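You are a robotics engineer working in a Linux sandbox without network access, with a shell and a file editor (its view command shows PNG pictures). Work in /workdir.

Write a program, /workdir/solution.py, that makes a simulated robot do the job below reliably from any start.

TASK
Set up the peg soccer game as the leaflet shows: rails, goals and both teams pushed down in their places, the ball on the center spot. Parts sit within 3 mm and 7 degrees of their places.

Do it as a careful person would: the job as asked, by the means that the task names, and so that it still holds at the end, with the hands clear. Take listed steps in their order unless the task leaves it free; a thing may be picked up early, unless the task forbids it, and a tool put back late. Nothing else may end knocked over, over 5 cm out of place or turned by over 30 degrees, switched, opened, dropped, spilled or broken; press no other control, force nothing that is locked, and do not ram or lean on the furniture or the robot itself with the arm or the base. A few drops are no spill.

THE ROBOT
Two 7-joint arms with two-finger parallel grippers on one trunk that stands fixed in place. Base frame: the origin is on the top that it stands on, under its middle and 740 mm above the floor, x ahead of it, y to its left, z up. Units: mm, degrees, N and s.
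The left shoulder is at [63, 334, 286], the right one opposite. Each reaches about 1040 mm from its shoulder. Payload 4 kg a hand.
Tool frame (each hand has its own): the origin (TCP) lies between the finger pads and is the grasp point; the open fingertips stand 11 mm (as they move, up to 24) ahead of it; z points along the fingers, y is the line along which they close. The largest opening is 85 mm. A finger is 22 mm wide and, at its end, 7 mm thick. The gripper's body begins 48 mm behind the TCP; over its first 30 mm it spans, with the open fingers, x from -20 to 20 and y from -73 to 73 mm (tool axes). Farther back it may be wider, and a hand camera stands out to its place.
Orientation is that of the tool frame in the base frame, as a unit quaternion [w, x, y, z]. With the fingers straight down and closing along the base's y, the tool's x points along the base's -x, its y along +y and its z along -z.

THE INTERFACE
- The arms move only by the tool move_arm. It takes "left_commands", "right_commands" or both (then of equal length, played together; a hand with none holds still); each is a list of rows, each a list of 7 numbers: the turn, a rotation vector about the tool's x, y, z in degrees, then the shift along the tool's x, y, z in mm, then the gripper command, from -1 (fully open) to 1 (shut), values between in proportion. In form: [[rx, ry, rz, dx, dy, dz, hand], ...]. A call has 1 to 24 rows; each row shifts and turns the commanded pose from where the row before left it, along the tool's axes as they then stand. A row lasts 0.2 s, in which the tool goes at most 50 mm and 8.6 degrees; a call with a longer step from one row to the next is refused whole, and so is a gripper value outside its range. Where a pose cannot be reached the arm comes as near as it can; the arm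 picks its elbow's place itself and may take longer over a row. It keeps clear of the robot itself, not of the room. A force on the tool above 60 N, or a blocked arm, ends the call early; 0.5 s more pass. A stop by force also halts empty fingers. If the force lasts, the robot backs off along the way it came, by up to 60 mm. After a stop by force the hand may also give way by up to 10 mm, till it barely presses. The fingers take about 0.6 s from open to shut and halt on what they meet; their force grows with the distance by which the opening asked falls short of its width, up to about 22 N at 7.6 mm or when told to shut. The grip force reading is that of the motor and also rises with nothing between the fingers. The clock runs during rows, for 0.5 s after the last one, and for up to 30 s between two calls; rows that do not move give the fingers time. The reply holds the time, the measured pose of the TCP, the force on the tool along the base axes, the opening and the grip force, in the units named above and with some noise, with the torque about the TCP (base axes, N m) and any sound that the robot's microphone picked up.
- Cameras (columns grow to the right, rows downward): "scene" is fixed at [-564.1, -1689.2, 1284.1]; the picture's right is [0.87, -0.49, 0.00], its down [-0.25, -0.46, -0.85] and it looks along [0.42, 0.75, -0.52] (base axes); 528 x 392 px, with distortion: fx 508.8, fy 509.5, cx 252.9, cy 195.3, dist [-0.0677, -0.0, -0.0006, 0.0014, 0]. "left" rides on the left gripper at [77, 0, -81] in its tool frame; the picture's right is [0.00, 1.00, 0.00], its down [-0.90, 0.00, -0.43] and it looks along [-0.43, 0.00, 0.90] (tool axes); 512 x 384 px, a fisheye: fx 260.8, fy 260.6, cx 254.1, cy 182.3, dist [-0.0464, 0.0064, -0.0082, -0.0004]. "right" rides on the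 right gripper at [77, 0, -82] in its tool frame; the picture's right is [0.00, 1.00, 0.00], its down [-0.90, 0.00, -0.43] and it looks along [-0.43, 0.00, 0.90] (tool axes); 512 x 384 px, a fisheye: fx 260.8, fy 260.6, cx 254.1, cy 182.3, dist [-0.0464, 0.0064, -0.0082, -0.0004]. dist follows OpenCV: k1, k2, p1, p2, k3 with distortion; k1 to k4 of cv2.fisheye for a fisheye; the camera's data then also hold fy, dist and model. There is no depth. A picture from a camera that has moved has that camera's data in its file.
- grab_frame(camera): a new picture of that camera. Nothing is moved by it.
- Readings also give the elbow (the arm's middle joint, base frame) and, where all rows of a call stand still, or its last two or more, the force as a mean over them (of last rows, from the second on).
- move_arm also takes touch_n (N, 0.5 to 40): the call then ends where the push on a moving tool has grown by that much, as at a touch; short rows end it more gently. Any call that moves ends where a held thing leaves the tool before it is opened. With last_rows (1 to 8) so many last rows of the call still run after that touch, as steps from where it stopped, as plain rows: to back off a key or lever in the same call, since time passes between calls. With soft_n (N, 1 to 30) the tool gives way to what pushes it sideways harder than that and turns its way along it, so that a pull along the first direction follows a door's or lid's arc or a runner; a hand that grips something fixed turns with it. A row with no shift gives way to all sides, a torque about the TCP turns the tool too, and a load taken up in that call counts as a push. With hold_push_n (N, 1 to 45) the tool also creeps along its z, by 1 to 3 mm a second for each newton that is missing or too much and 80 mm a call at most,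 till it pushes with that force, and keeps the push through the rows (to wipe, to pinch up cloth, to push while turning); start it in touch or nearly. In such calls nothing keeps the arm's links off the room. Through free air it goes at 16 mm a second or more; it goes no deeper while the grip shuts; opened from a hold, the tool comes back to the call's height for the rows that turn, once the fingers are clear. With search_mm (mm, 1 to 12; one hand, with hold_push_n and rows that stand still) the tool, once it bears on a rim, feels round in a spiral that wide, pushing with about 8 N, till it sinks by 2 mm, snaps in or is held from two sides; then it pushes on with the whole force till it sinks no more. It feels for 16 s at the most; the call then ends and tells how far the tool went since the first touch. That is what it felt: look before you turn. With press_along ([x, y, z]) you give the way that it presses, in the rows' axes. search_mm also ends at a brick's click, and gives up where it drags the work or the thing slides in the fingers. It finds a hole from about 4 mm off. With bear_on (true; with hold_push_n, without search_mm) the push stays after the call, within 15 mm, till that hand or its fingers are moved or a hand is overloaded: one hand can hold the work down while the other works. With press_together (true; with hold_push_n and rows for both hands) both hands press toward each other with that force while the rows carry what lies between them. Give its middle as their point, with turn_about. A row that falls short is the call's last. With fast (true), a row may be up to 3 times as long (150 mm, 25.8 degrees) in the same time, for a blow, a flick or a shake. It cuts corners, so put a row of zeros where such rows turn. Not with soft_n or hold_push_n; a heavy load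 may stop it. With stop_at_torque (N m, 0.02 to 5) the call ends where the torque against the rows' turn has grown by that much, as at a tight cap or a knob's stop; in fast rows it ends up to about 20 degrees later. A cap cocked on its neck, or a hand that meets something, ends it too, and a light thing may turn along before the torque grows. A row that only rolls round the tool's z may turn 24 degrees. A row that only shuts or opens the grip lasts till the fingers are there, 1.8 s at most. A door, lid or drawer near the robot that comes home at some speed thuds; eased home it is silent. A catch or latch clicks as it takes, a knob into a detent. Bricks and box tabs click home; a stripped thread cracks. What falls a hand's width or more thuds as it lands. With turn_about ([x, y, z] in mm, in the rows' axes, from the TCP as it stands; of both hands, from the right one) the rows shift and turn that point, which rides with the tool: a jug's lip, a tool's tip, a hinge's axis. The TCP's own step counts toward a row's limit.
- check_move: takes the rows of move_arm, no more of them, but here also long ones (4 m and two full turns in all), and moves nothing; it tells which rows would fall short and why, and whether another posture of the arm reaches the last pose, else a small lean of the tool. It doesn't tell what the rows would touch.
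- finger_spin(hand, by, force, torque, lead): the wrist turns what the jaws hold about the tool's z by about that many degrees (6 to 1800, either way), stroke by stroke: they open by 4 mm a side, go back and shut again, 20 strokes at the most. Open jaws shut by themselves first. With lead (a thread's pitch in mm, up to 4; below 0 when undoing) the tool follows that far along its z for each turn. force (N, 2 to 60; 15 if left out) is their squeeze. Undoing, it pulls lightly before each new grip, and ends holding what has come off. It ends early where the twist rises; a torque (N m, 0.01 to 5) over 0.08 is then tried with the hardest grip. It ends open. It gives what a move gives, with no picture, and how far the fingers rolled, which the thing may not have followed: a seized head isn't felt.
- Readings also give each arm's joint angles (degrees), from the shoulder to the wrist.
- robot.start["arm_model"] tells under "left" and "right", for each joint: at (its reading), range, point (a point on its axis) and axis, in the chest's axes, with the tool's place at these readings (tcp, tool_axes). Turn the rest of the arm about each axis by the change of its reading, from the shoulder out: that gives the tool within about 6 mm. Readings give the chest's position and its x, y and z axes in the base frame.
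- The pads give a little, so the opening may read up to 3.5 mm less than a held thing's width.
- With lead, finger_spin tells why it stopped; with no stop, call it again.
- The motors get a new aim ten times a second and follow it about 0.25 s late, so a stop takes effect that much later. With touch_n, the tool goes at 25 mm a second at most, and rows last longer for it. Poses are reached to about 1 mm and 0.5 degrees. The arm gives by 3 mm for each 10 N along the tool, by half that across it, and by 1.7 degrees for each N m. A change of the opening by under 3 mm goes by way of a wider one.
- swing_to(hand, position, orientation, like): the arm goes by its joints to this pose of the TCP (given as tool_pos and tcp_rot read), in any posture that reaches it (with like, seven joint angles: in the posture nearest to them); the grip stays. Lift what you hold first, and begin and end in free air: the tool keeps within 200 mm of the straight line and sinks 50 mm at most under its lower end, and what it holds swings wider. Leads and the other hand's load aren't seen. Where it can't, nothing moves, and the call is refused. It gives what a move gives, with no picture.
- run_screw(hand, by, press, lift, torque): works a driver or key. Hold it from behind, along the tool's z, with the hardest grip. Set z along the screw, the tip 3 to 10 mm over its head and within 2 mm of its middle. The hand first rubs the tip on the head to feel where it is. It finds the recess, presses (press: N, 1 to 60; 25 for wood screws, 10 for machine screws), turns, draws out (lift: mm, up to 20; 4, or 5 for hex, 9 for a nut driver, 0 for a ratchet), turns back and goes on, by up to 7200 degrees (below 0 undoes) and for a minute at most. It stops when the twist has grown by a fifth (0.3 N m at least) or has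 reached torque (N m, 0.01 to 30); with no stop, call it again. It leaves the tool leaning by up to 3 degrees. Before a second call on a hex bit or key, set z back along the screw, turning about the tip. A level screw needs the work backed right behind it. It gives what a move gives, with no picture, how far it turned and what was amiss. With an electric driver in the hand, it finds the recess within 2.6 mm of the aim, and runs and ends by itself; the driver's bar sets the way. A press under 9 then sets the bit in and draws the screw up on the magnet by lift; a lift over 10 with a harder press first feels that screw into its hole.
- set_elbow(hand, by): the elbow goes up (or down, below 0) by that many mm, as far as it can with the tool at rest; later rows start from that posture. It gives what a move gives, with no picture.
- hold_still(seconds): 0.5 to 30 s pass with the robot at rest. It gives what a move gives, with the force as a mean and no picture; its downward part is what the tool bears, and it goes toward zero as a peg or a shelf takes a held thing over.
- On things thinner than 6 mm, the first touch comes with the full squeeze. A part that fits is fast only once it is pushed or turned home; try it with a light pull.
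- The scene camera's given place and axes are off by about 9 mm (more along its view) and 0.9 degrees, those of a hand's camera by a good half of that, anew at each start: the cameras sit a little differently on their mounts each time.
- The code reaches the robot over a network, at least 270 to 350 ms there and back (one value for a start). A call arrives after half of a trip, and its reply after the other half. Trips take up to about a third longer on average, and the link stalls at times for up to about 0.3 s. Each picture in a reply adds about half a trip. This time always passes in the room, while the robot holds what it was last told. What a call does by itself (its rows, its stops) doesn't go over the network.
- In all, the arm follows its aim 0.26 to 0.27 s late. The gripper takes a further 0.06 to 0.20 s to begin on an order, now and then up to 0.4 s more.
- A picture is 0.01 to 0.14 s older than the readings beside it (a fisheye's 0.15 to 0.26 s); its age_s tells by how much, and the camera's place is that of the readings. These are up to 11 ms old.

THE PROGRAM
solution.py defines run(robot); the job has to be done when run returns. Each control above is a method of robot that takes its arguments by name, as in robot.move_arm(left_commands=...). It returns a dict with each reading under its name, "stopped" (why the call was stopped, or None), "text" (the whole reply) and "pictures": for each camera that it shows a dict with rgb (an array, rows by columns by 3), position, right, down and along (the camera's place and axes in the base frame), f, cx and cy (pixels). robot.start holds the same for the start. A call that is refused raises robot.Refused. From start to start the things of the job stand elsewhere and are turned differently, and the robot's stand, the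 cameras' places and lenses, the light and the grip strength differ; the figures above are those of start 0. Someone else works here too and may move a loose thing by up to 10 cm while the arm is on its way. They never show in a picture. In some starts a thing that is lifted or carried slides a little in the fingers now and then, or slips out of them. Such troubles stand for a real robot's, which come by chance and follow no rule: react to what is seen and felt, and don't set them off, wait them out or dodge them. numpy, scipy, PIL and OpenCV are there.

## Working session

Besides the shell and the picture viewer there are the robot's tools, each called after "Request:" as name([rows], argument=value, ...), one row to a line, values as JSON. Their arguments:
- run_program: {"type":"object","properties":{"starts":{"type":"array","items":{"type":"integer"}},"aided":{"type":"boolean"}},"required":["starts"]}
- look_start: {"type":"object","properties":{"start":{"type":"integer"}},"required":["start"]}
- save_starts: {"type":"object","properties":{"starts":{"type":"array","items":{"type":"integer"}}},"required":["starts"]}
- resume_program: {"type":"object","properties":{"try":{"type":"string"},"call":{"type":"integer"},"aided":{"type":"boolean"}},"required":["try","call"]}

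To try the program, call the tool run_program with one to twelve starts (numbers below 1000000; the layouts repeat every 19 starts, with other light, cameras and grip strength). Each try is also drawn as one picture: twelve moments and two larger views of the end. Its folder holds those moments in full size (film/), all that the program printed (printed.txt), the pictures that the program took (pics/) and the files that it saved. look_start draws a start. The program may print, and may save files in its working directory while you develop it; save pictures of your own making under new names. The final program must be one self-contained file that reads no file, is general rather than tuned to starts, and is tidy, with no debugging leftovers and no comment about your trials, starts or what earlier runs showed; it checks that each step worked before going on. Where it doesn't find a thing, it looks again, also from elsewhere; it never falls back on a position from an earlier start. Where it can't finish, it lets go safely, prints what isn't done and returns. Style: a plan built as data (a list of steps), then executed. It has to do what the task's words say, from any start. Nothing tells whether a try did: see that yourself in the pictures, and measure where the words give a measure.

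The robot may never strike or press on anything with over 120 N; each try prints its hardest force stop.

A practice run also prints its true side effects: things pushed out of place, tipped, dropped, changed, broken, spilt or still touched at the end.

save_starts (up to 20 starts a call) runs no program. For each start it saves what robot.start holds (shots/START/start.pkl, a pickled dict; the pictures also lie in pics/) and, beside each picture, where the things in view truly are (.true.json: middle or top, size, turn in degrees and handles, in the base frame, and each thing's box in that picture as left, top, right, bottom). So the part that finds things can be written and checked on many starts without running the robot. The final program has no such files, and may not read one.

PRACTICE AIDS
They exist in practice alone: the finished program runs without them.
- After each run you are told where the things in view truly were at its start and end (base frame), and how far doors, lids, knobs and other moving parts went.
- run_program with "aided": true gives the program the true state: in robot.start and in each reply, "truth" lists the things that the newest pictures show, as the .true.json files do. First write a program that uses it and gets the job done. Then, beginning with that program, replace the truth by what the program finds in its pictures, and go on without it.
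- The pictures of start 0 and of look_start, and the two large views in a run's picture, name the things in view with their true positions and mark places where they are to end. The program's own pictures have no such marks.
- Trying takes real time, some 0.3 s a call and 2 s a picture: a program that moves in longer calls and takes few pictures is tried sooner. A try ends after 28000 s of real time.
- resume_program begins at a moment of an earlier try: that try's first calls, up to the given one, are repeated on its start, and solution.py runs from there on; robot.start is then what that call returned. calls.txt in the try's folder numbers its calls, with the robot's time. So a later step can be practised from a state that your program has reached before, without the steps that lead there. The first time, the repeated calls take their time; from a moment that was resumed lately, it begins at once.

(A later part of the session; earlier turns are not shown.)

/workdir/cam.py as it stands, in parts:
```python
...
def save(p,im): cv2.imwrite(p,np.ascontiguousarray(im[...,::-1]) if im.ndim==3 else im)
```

```bash
cd /workdir; sed -n 1985,2160p solution.py; sed -n 2190,2222p solution.py; sed -n 2281,2444p solution.py
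```

```text
        self.sweep(self.finger_on([top], 3, 1.15 * step, [part]), -1.2, 1.15 * step)

    def fit_held(self, arm, views, sizes, start=None, shape=None):
        """Fits the held part's pose to views that are given in the tool frame; the other camera sees it as shape."""
        held = arm.held
        start = held.pose if start is None else start
        matchers = {True: held.kind.shape.matcher(held=True),
                    False: (shape or held.kind.shape).matcher(finger_blocks(arm.opening + 1), glare=True)}
        return refine(lambda view, *rest: matchers[view.camera == arm.name](view, *rest), views, start, (slid, sizes))

    def has_slid(self, arm, view):
        """Whether the hand's own picture disagrees with how the part is thought to lie in it."""
        held = arm.held
        fit = self.fit_held(arm, [view.seen_from(view.tool)], (0.3, 0.3, 0.3, 0.2, 0.5, 0.2))
        moved = norm(carry(fit.pose, held.kind.shape.points) - carry(held.pose, held.kind.shape.points)).max()
        return fit.share < 0.6 or moved > 1.5

    def measure_held(self, arm, views):
        """The best fit of the held part, by its outline or a rail's near face; a fallen end rail may be upside down."""
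        held, kind = arm.held, arm.held.kind
        side = carry(inverse(held.pose), views[-1].eye)[1]
        shapes = [kind.shape, kind.shape.face(side, kind.colour)] if kind in RAILS else [kind.shape]

        def best(*starts):
            fits = [self.fit_held(arm, views, (6, 0.3, 6, 0.03, 10, 0.3), *pair) for pair in product(starts, shapes)]
            return max(fits, key=lambda fit: fit.share)

        fit = best(held.pose)
        if fit.share < 0.7:
            slides = product((-7, 0, 7), (0, 7), (-16, -6, 6, 16))
            fit = best(fit.pose, *(slid(held.pose, (x, 0, z, 0, tilt, 0)) for x, z, tilt in slides))
        if kind is END_RAIL and arm.origin.board is None:
            flipped = best(about(kind.shape.middle)(fit.pose, (0, 0, 0, 0, 180, 0)))
            return flipped if flipped.share > fit.share + 0.02 else fit
        return fit

    def show(self, arm):
        """Holds the part before the other hand's camera and measures how it lies in the fingers."""
        held, other = arm.held, self.other(arm)
        angle = 45 if held.kind.round else 15
        choices = []
        for (k, spot), middle, side in product(enumerate(self.middle_spots()), (0, 180), (-1, 1)):
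            poses = np.array([hand_pose((*spot, 165), middle + side * turned) for turned in (angle, -angle)])
            cost = arm.effort(poses) @ (1, 0.5) + k
            choices += [(cost, arm, poses[0], poses[1:])] * int(np.isfinite(cost))
        turned = self.first_reachable(choices, "to show the part")[3]
        views = [arm.picture().seen_from(arm.pose)]
        point = carry(arm.pose, held.middle)
        distance = max(190, 150 + 0.3 * held.kind.shape.size[0])
        views.append(self.look(point, distance, np.sign(other.base[1]) * 90, 35, [other]).seen_from(arm.pose))
        arm.go(turned, rest=3)
        views.append(other.picture().seen_from(arm.pose))
        fit = self.measure_held(arm, views)
        if fit.share > 0.45:
            held.pose = fit.pose
        arm.unsure, self.active = False, other
        self.park(other)

    def bring(self, arm, targets, height):
        """Carries the held part to this height over one of the targets; gives that target, suitably spun."""
        held = arm.held
        ways = self.ways_to_put(arm, held, arm.held_width, targets, self.obstacles(arm))
        choices = [(cost, arm, shift(z=height) @ tool, [tool]) for cost, tool in ways]
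        return self.first_reachable(choices, f"to put the {held.kind.name} down")[3][0] @ held.pose

    def height_over(self, arm, target):
        """How high the held part's higher foot is over its place."""
        feet = [(x, 0, 0) for x in arm.held.kind.feet]
        return carry(inverse(target) @ arm.pose @ arm.held.pose, feet)[:, 2].max()

    def push_in(self, arm, target, tool):
        """Pushes the held part on down, giving way sideways, until it sinks no more; gives its height."""
        height, stuck = self.height_over(arm, target), 0
        for _ in range(8):
            tool = shift(*np.clip(arm.force * (1, 1, 0) / 10, -0.7, 0.7)) @ tool
            arm.move([shift(z=height - 5 if stuck else min(height, 0) - 3) @ tool], 1.0, touch=8 if stuck else 5)
            before, height = height, self.height_over(arm, target)
            stuck = stuck + 1 if before - height < 0.5 else 0
            if height < 1.5 or stuck > (arm.held.kind.from_rim(height) > 3.5):
                break
        return height

    def feel_in(self, arm, target, guesses, tries):
        """Lowers the part with light touches, at the likeliest spots in turn; tells whether it has gone in."""
        kind = arm.held.kind
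        for _ in range(tries):
            tool = target @ flat(*guesses.best()) @ inverse(arm.held.pose)
            arm.go([shift(z=kind.depth + 3) @ tool], 5, rest=2)
            lag = np.clip((arm.pose[:3, 3] - arm.aim[:3, 3]) * (1, 1, 0), -1, 1)
            tool = shift(*-0.5 * lag) @ tool
            arm.move([shift(z=kind.depth + 2) @ tool, shift(z=-2.5) @ tool], 1.3, touch=4)
            height = self.height_over(arm, target)
            reached = inverse(target) @ arm.pose @ arm.held.pose
            if height < kind.depth and kind.from_rim(height) > 1.5:
                height = self.push_in(arm, target, tool)
            if height < min(kind.rims) - 3.5:
                return True
            arm.go([shift(z=max(kind.depth + 3 - height, 0) + 1) @ arm.aim], 5)
            if height > kind.depth + 2:
                return False
            guesses.rule_out(np.array([*reached[:2, 3], bearing(reached[:3, 0])]))
        return False

    def let_go(self, arm):
        """Opens the fingers a little and rises; gives the part as it was left."""
        part = Part(arm.held.kind, arm.pose @ arm.held.pose)
        if arm.force[2] > 3:
            arm.go([shift(z=(arm.force[2] - 2) / 4) @ arm.aim], 1.5)
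        arm.held = None
        arm.fingers(arm.held_width + 10)
        arm.go([shift(z=20) @ arm.aim], 6)
        arm.lift(ABOVE_PART - 10)
        return part

    def lower(self, arm, target):
        """Sets the held part down on what is under it."""
        tool = target @ inverse(arm.held.pose)
        arm.go([shift(z=7) @ tool], 5, rest=2)
        arm.move([shift(z=-4) @ tool], 0.6, touch=1.5)

    def set_down(self, arm, spots):
        """Puts the held part down on one of the spots."""
        target = self.bring(arm, spots, ABOVE_PLACE)
        if self.has_slid(arm, arm.picture()):
            with suppress(NoWay):
                self.show(arm)
            target = self.bring(arm, spots, ABOVE_PLACE)
        self.lower(arm, target)
        part = self.let_go(arm)
        part.pose = frame((*part.pose[:2, 3], target[2, 3]), target[:3, :3])
        part.set_aside = True
        self.room.parts.append(part)

    def put_back(self, arm):
        """Lowers the held part till it touches, where it came from or else on a free spot; gives it as it was left."""
        try:
            self.bring(arm, [arm.origin.pose], 2 * ABOVE_PLACE)
        except NoWay:
            poses = np.array([hand_pose(spot[:3, 3] + 150 * UP, heading)
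                              for spot in self.room.free_spots() for heading in range(0, 360, 90)])
            choices = [(cost, arm, pose, ()) for cost, pose in zip(arm.effort(poses), poses) if cost < np.inf]
            self.first_reachable(choices, f"to put the {arm.held.kind.name} back")
        arm.move([shift(z=-arm.aim[2, 3]) @ arm.aim], 3, touch=3)
        return self.let_go(arm)

    def seat(self, arm, place):
        """Puts the held part into its place, which is given in the pitch's frame."""
        kind, pitch, shown = arm.held.kind, self.room.pitch, arm.unsure
        if shown:
            self.show(arm)
        guesses = Guesses(kind)
        for _ in range(6):
            spun = inverse(pitch.pose) @ self.bring(arm, [pitch.pose @ place], kind.depth + ABOVE_PLACE)
            view = arm.picture()
            if not self.check_board(pitch, view, [item.at(arm.pose) for item in arm.held.blocks()]):
                continue
            if self.has_slid(arm, view) and not shown:
                self.show(arm)
                shown = True
                continue
            if kind is BALL:
                return self.lower(arm, pitch.pose @ spun)
            if self.feel_in(arm, pitch.pose @ spun, guesses, 6):
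                return
            arm.lift(ABOVE_PLACE)
            self.show(arm)
            shown, guesses = True, Guesses(kind)
        raise Trouble(f"the {kind.name} does not go into its place")


# ---------------------------------------------------------------- the plan

TOLERANCE = 2.5
MOST_TRIES = 9


        return Part(step.kind, self.room.pitch.pose @ step.place, self.room.pitch, placed=True)

    def look_for(self, kind, point):
        """Finds a part that has got away near the point."""
        if kind.round:
            self.find_again(point, 200)
        else:
            self.room.parts = [part for part in self.room.parts if part.kind is not kind or part.board]
            self.find_fallen(kind, point)
        if self.room.lacks(kind):
            self.find_anywhere(kind, point)

    def take(self, part, choices):
        """Picks the part up and gives the arm, or None if no hand gets there."""
        try:
            return self.pick(part, choices) if choices else None
        except NoWay:
            return None
        except Moved:
            if part.board is None:
                self.look_for(part.kind, part.middle)
            raise

    def empty(self, arm):
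        """Stands a held player or ball on a free spot; if that cannot be, puts the part back and looks at it."""
        with suppress(NoWay):
            if arm.held.kind.round:
                self.set_down(arm, self.room.free_spots())
        if arm.held:
            part = self.put_back(arm)
            self.look_for(part.kind, part.middle)

    def move_aside(self, part):
    def fetch(self, step):
        """Gets a part for the step into a hand, in a grip that suits its place; gives the arm.

        Gives None if a part has come to stand in that place by itself."""
        for _ in range(10):
            goal = self.place_of(step)
            for arm in self.arms:
                if arm.held and (arm.held.kind.round or arm.held.kind is not step.kind):
                    self.empty(arm)
            standing = [part for part in self.room.loose(step.kind) if part.stands_at(goal.pose)]
            if standing:
                self.room.parts.remove(standing[0])
                return None
            if any(self.move_aside(part) for part in self.small_parts_near([goal], 6)):
                continue
            for arm in self.arms:
                if arm.held:
                    return self.regrip(arm, goal)
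            parts = self.candidates(goal)
            for part in parts:
                arm = self.take(part, self.grasps(part, [goal.pose], FALLEN_COST))
                if arm:
                    return arm
            if self.clear_round(parts, goal):
                continue
            arm = not step.kind.round and self.take(parts[0], self.grasps(parts[0]))
            if arm:
                return self.regrip(arm, goal)
            if not self.slide_clear(parts):
                self.look_for(step.kind, parts[0].middle)
                break
        raise Trouble(f"no {step.kind.name} can be taken to its place")

    def put(self, arm, step):
        """Puts the held part in its place and lets go; tells whether it was felt to go all the way down."""
        try:
            self.seat(arm, step.place)
        except Lost:
            raise
        except Trouble as trouble:
            if isinstance(trouble, NoWay) and not step.kind.round:
                self.hand_over(arm, self.place_of(step).pose)
            else:
                self.park(arm)
                self.find_again(self.place_of(step).middle)
            raise
        home = self.height_over(arm, self.place_of(step).pose) < 1.5 or step.kind is BALL
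        self.let_go(arm)
        return home

    def sighting(self, views, part):
        """How high over its place the views show the part, and its pose; (inf, None) if they do not show it there."""
        kind = part.kind
        match = kind.shape.matcher(self.room.blocks([part]))
        fit = refine(match, views, part.pose, (sliding, (2, 2, 1)), (4, 2.5))
        heights = np.arange(0, kind.depth, 8) if len(views) > 1 else []
        for left, right in product(heights, repeat=2):
            if left + right and (left == right or kind in RAILS):
                slope = np.degrees((left - right) / 170)
                start = part.pose @ shift(z=(left + right) / 2) @ turn(y=slope)
                raised = refine(match, views, start, (about((0, 0, 0)), (1, 1, 4, 0.2, 2, 0.5)), (4, 2.5))
                if raised.share > fit.share + 0.08:
                    fit = raised
        feet = carry(inverse(part.pose) @ fit.pose, [(x, 0, 0) for x in kind.feet])
        if fit.share < 0.3 or norm(feet.mean(0)[:2]) > TOLERANCE:
            return np.inf, None
        return feet[:, 2].max(), fit.pose

    def inspect(self, part):
        """A sighting of the part from near by and from several sides."""
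        views = self.look_round(part.middle, 170 + 0.3 * part.kind.shape.size[0], 3, 15)
        self.room.update_board(self.room.pitch, views)
        return self.sighting(views, part)

    def confirm(self, step, views=()):
        """Checks that the step's part is down in its place, and opens the step again if it cannot be pushed there."""
        part = step.part
        if views and self.sighting(views, part)[0] < TOLERANCE:
            return
        height, pose = self.inspect(part)
        if TOLERANCE < height < np.inf:
            self.push_home(part)
            height, pose = self.inspect(part)
        if height < TOLERANCE:
            return
        self.room.parts.remove(part)
        step.part = None
        if pose is None:
            self.look_for(part.kind, part.middle)
        else:
            self.room.parts.append(Part(part.kind, pose))
        raise Trouble(f"the {step.name} is not in its place")

    def do(self, step):
        try:
            arm = self.fetch(step)
            home = arm and self.put(arm, step)
        except Lost as lost:
            self.look_for(lost.kind, lost.point)
            raise
        step.part = self.place_of(step)
        self.room.parts.append(step.part)
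        if home:
            view = arm.picture()
            self.room.update_board(self.room.pitch, [view])
            self.confirm(step, [view])
        else:
            self.push_home(step.part)
            self.confirm(step)

    def review(self, plan):
        """Looks at the whole game from all sides, and opens the steps again whose parts are out of place."""
        views = self.look_round(carry(self.room.pitch.pose, (0, 0, 30)), 250, 4, 10)
        self.room.update_board(self.room.pitch, views)
        for step in plan:
            if step.part:
                with suppress(Trouble):
                    self.confirm(step, views)

    def recover(self, plan):
        """After any trouble: checks that what is done still holds, and gives the arms a fresh start."""
        with suppress(Trouble):
            if any(step.part for step in plan):
                self.review(plan)
        with suppress(Trouble):
            self.untangle()

    def execute(self, plan):
        """Does the first open step till none is left and a last review finds nothing amiss."""
        while not all(step.part for step in plan):
            step = next(step for step in plan if not step.part)
            step.tries += 1
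            if step.tries > MOST_TRIES:
                raise Trouble(f"the {step.name} cannot be set")
            try:
                self.do(step)
            except Trouble as trouble:
                print(f"{step.name}: {trouble}")
                self.recover(plan)
            if all(step.part for step in plan):
                self.review(plan)

    def withdraw(self):
        """Puts back what the hands still hold, and takes them clear."""
        for arm in sorted(self.arms, key=lambda arm: arm is not self.active):
            with suppress(Trouble):
                if arm.held:
                    self.put_back(arm)
            with suppress(Trouble):
                self.park(arm)


def run(robot):
    job, plan = Job(robot), []
    try:
        plan = make_plan(job.survey())
        job.execute(plan)
        print("The game is set up.")
    except Trouble as trouble:
        print(f"Stopped: {trouble}.")
        left = [step.name for step in plan if not step.part] if plan else ["everything"]
        print("Not done:", ", ".join(left) or "the last check")
    finally:
        job.withdraw()
```

```bash
cd /workdir; python3 - <<'E'
from PIL import Image, ImageDraw
import glob,os
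f=sorted(glob.glob('runs/031_start415/pics/*_*.png'),key=lambda p:int(os.path.basename(p).split('_')[0]))
print(len(f)); print([os.path.basename(x)[:-4] for x in f])
E
```

```text
152
['000_scene', '000_left', '000_right', '008_left', '012_left', '016_left', '020_left', '023_left', '034_right', '037_right', '041_right', '045_right', '049_right', '055_right', '058_right', '062_right', '068_right', '071_right', '075_right', '082_right', '092_right', '097_left', '099_left', '107_right', '116_right', '120_right', '130_right', '134_left', '137_left', '145_right', '153_right', '158_right', '167_right', '172_left', '174_left', '181_right', '190_right', '195_right', '204_right', '208_left', '211_left', '218_right', '227_right', '236_left', '246_left', '254_left', '258_left', '268_left', '275_left', '281_left', '284_left', '294_left', '299_left', '303_left', '306_left', '310_left', '314_left', '317_left', '331_left', '334_left', '343_left', '350_left', '355_left', '359_left', '367_left', '374_left', '383_right', '386_right', '394_right', '398_right', '402_right', '405_right', '408_right', '412_right', '415_right', '428_right', '431_right', '440_right', '447_right', '452_right', '455_right', '466_right', '469_right', '473_right', '476_right', '479_right', '482_right', '485_right', '489_right', '492_right', '495_right', '498_right', '501_right', '504_right', '508_right', '511_right', '518_left', '521_left', '524_left', '527_left', '535_right', '538_right', '549_right', '552_right', '560_right', '568_right', '573_right', '576_right', '584_right', '587_right', '591_right', '595_right', '598_right', '602_right', '605_right', '623_left', '626_left', '634_left', '641_left', '648_left', '656_right', '660_right', '663_right', '684_left', '688_left', '696_left', '703_left', '711_right', '714_right',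 '725_right', '728_right', '731_right', '734_right', '738_right', '742_right', '745_right', '756_right', '760_right', '768_right', '775_right', '780_right', '783_right', '792_right', '801_right', '806_right', '809_right', '817_right', '823_right', '826_right', '832_left', '836_left', '839_left']
```

```bash
cd /workdir; python3 - <<'E'
from PIL import Image, ImageDraw
ns='281_left 284_left 294_left 299_left 383_right 386_right 394_right 398_right 452_right 455_right 466_right 469_right 573_right 576_right 584_right 587_right 711_right 714_right 725_right 728_right'.split()
W,H=384,288
o=Image.new('RGB',(W*4,H*5))
for i,n in enumerate(ns):
    m=Image.open(f'runs/031_start415/pics/{n}.png').convert('RGB').resize((W,H)); ImageDraw.Draw(m).text((5,5),n,fill=(255,255,0))
    o.paste(m,((i%4)*W,(i//4)*H))
o.save('/tmp/slips.png')
E
awk 'NR>=255 && NR<=275' runs/031_start415/calls.txt; ls *.md notes* 2>/dev/null
```

```text
255 497.0 s move_arm
256 497.3 s grab_frame
257 497.9 s check_move
258 501.4 s move_arm
259 504.9 s move_arm
260 505.2 s grab_frame
261 506.1 s check_move
262 508.8 s move_arm
263 509.2 s grab_frame
264 509.7 s check_move
265 514.1 s move_arm
266 514.5 s grab_frame
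267 515.1 s check_move
268 519.2 s move_arm
269 523.1 s move_arm
270 523.4 s grab_frame
271 524.0 s check_move
272 528.1 s move_arm
273 528.4 s grab_frame
274 530.4 s check_move
275 535.1 s move_arm
```

View /tmp/slips.png

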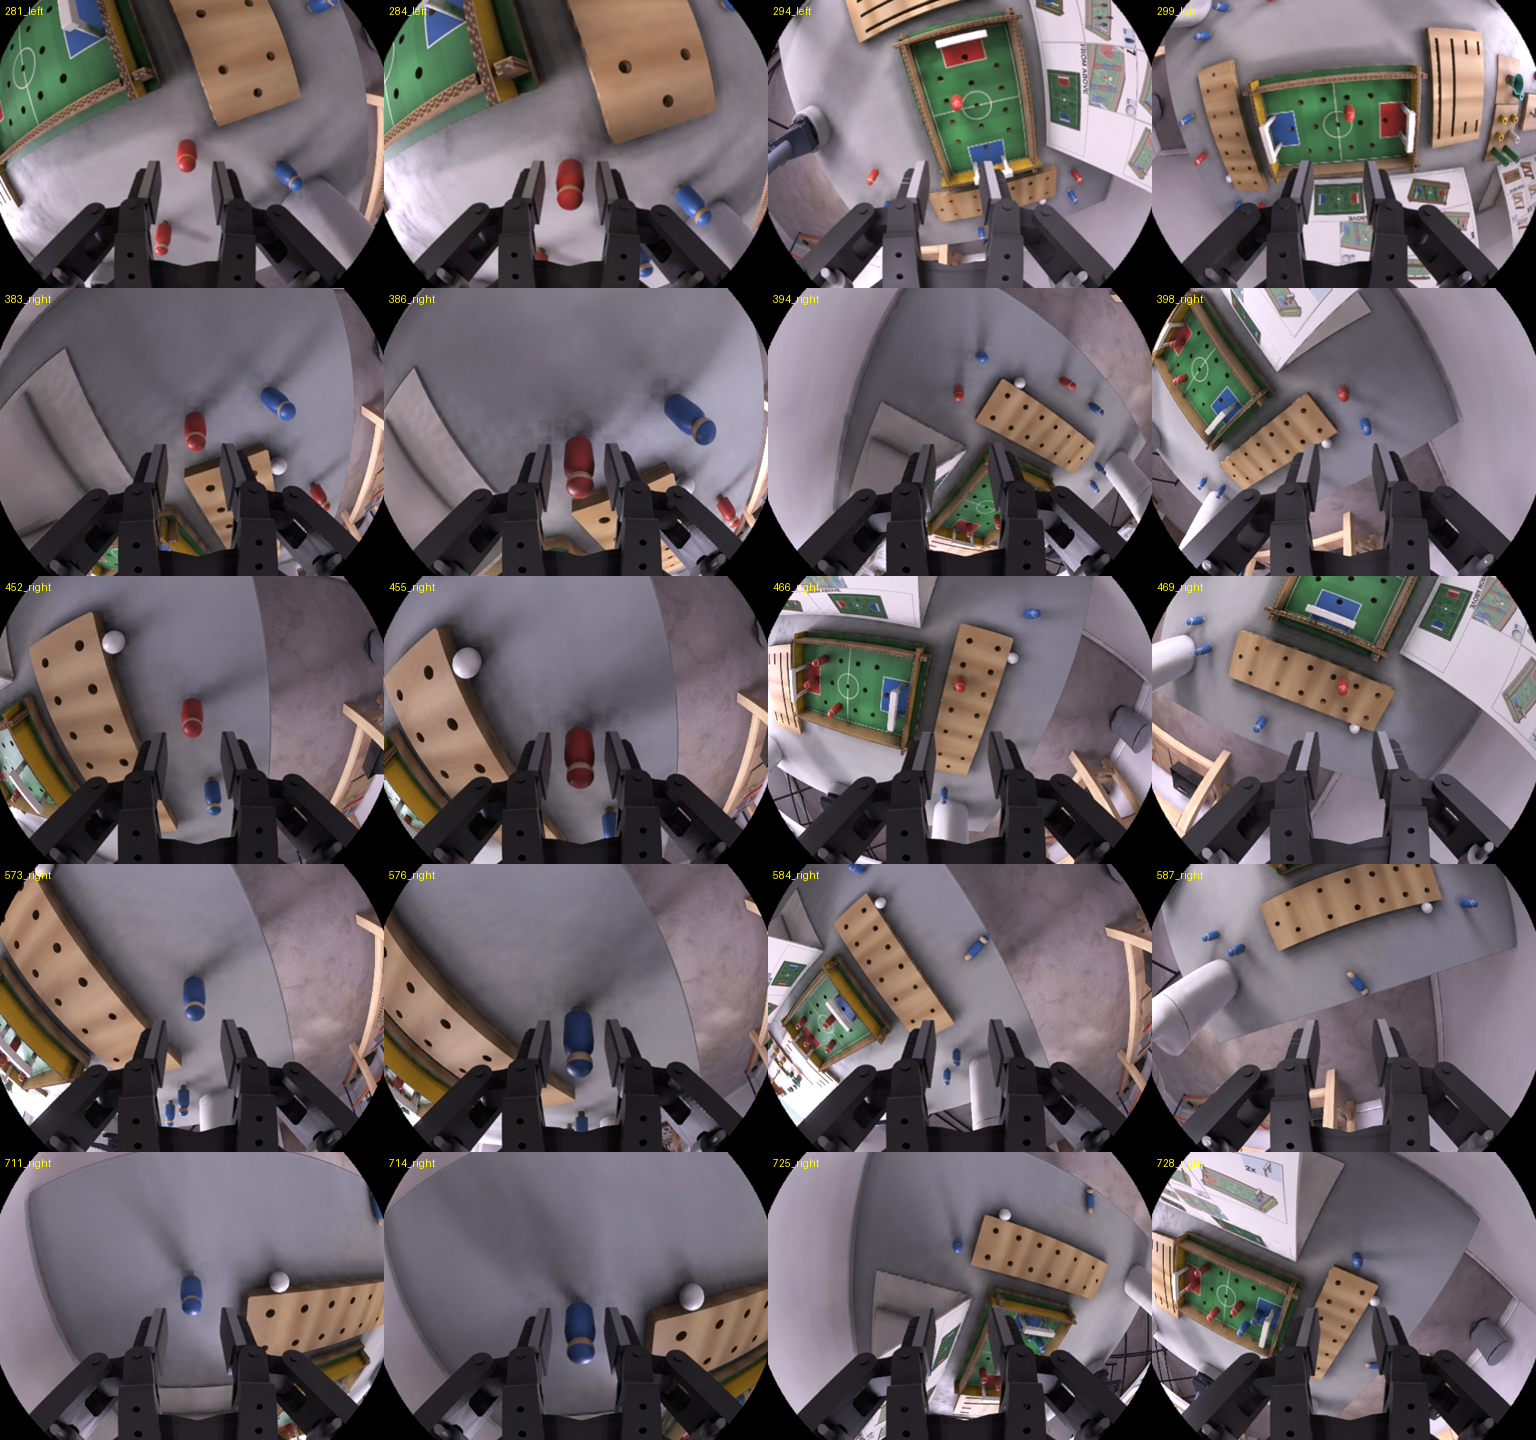

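```bash
cd /workdir; cmp solution.py runs/031_start418/solution.py && cmp solution.py runs/030_start400/solution.py && echo "same file as in all 19 tries"; python3 -m py_compile solution.py && echo compiles; grep -n -E "\bopen\(|pickle|truth|imwrite|\.save\(|np\.load|import os|TODO|debug|trace" solution.py; grep -n "print(" solution.py; sed -n 1,20p solution.py; cat runs/03[01]_start4*/printed.txt | sort | uniq -c | sort -rn
```

```text
same file as in all 19 tries
compiles
2418:                print(f"{step.name}: {trouble}")
2438:        print("The game is set up.")
2440:        print(f"Stopped: {trouble}.")
2442:        print("Not done:", ", ".join(left) or "the last check")
"""Sets up the peg soccer game as its leaflet shows.

The program finds the pitch, calibrates the hand cameras on its markings, reads the line-up
from the leaflet and finds the parts. It then builds a plan (a list of steps) and executes it.
Each part is measured just before it is gripped, watched while it is carried, felt into its
place with light touches and looked at again afterwards.

Units are mm, degrees and N. Poses are 4 x 4 matrices in the robot's base frame.
"""
from contextlib import suppress
from copy import copy
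from dataclasses import dataclass
from functools import lru_cache, partial, reduce
from itertools import islice, product

import cv2
import numpy as np
from scipy import ndimage
from scipy.spatial.transform import Rotation

     19 The game is set up.
      2 blue player at (0, 40): the blue player slipped out of the fingers
      2 blue player at (0, -85): the blue player slipped out of the fingers
      1 red player at (48, 60): the red player slipped out of the fingers
      1 red player at (0, 85): the red player slipped out of the fingers
      1 red player at (0, -40): the red player slipped out of the fingers
      1 red player at (-48, 20): the red player slipped out of the fingers
      1 red player at (-48, 20): the left arm did not arrive: it fell short
      1 blue player at (48, -20): the blue player slipped out of the fingers
      1 blue player at (0, 40): the blue player is not where it was
      1 blue player at (-48, -60): the left arm did not arrive: it fell short
```

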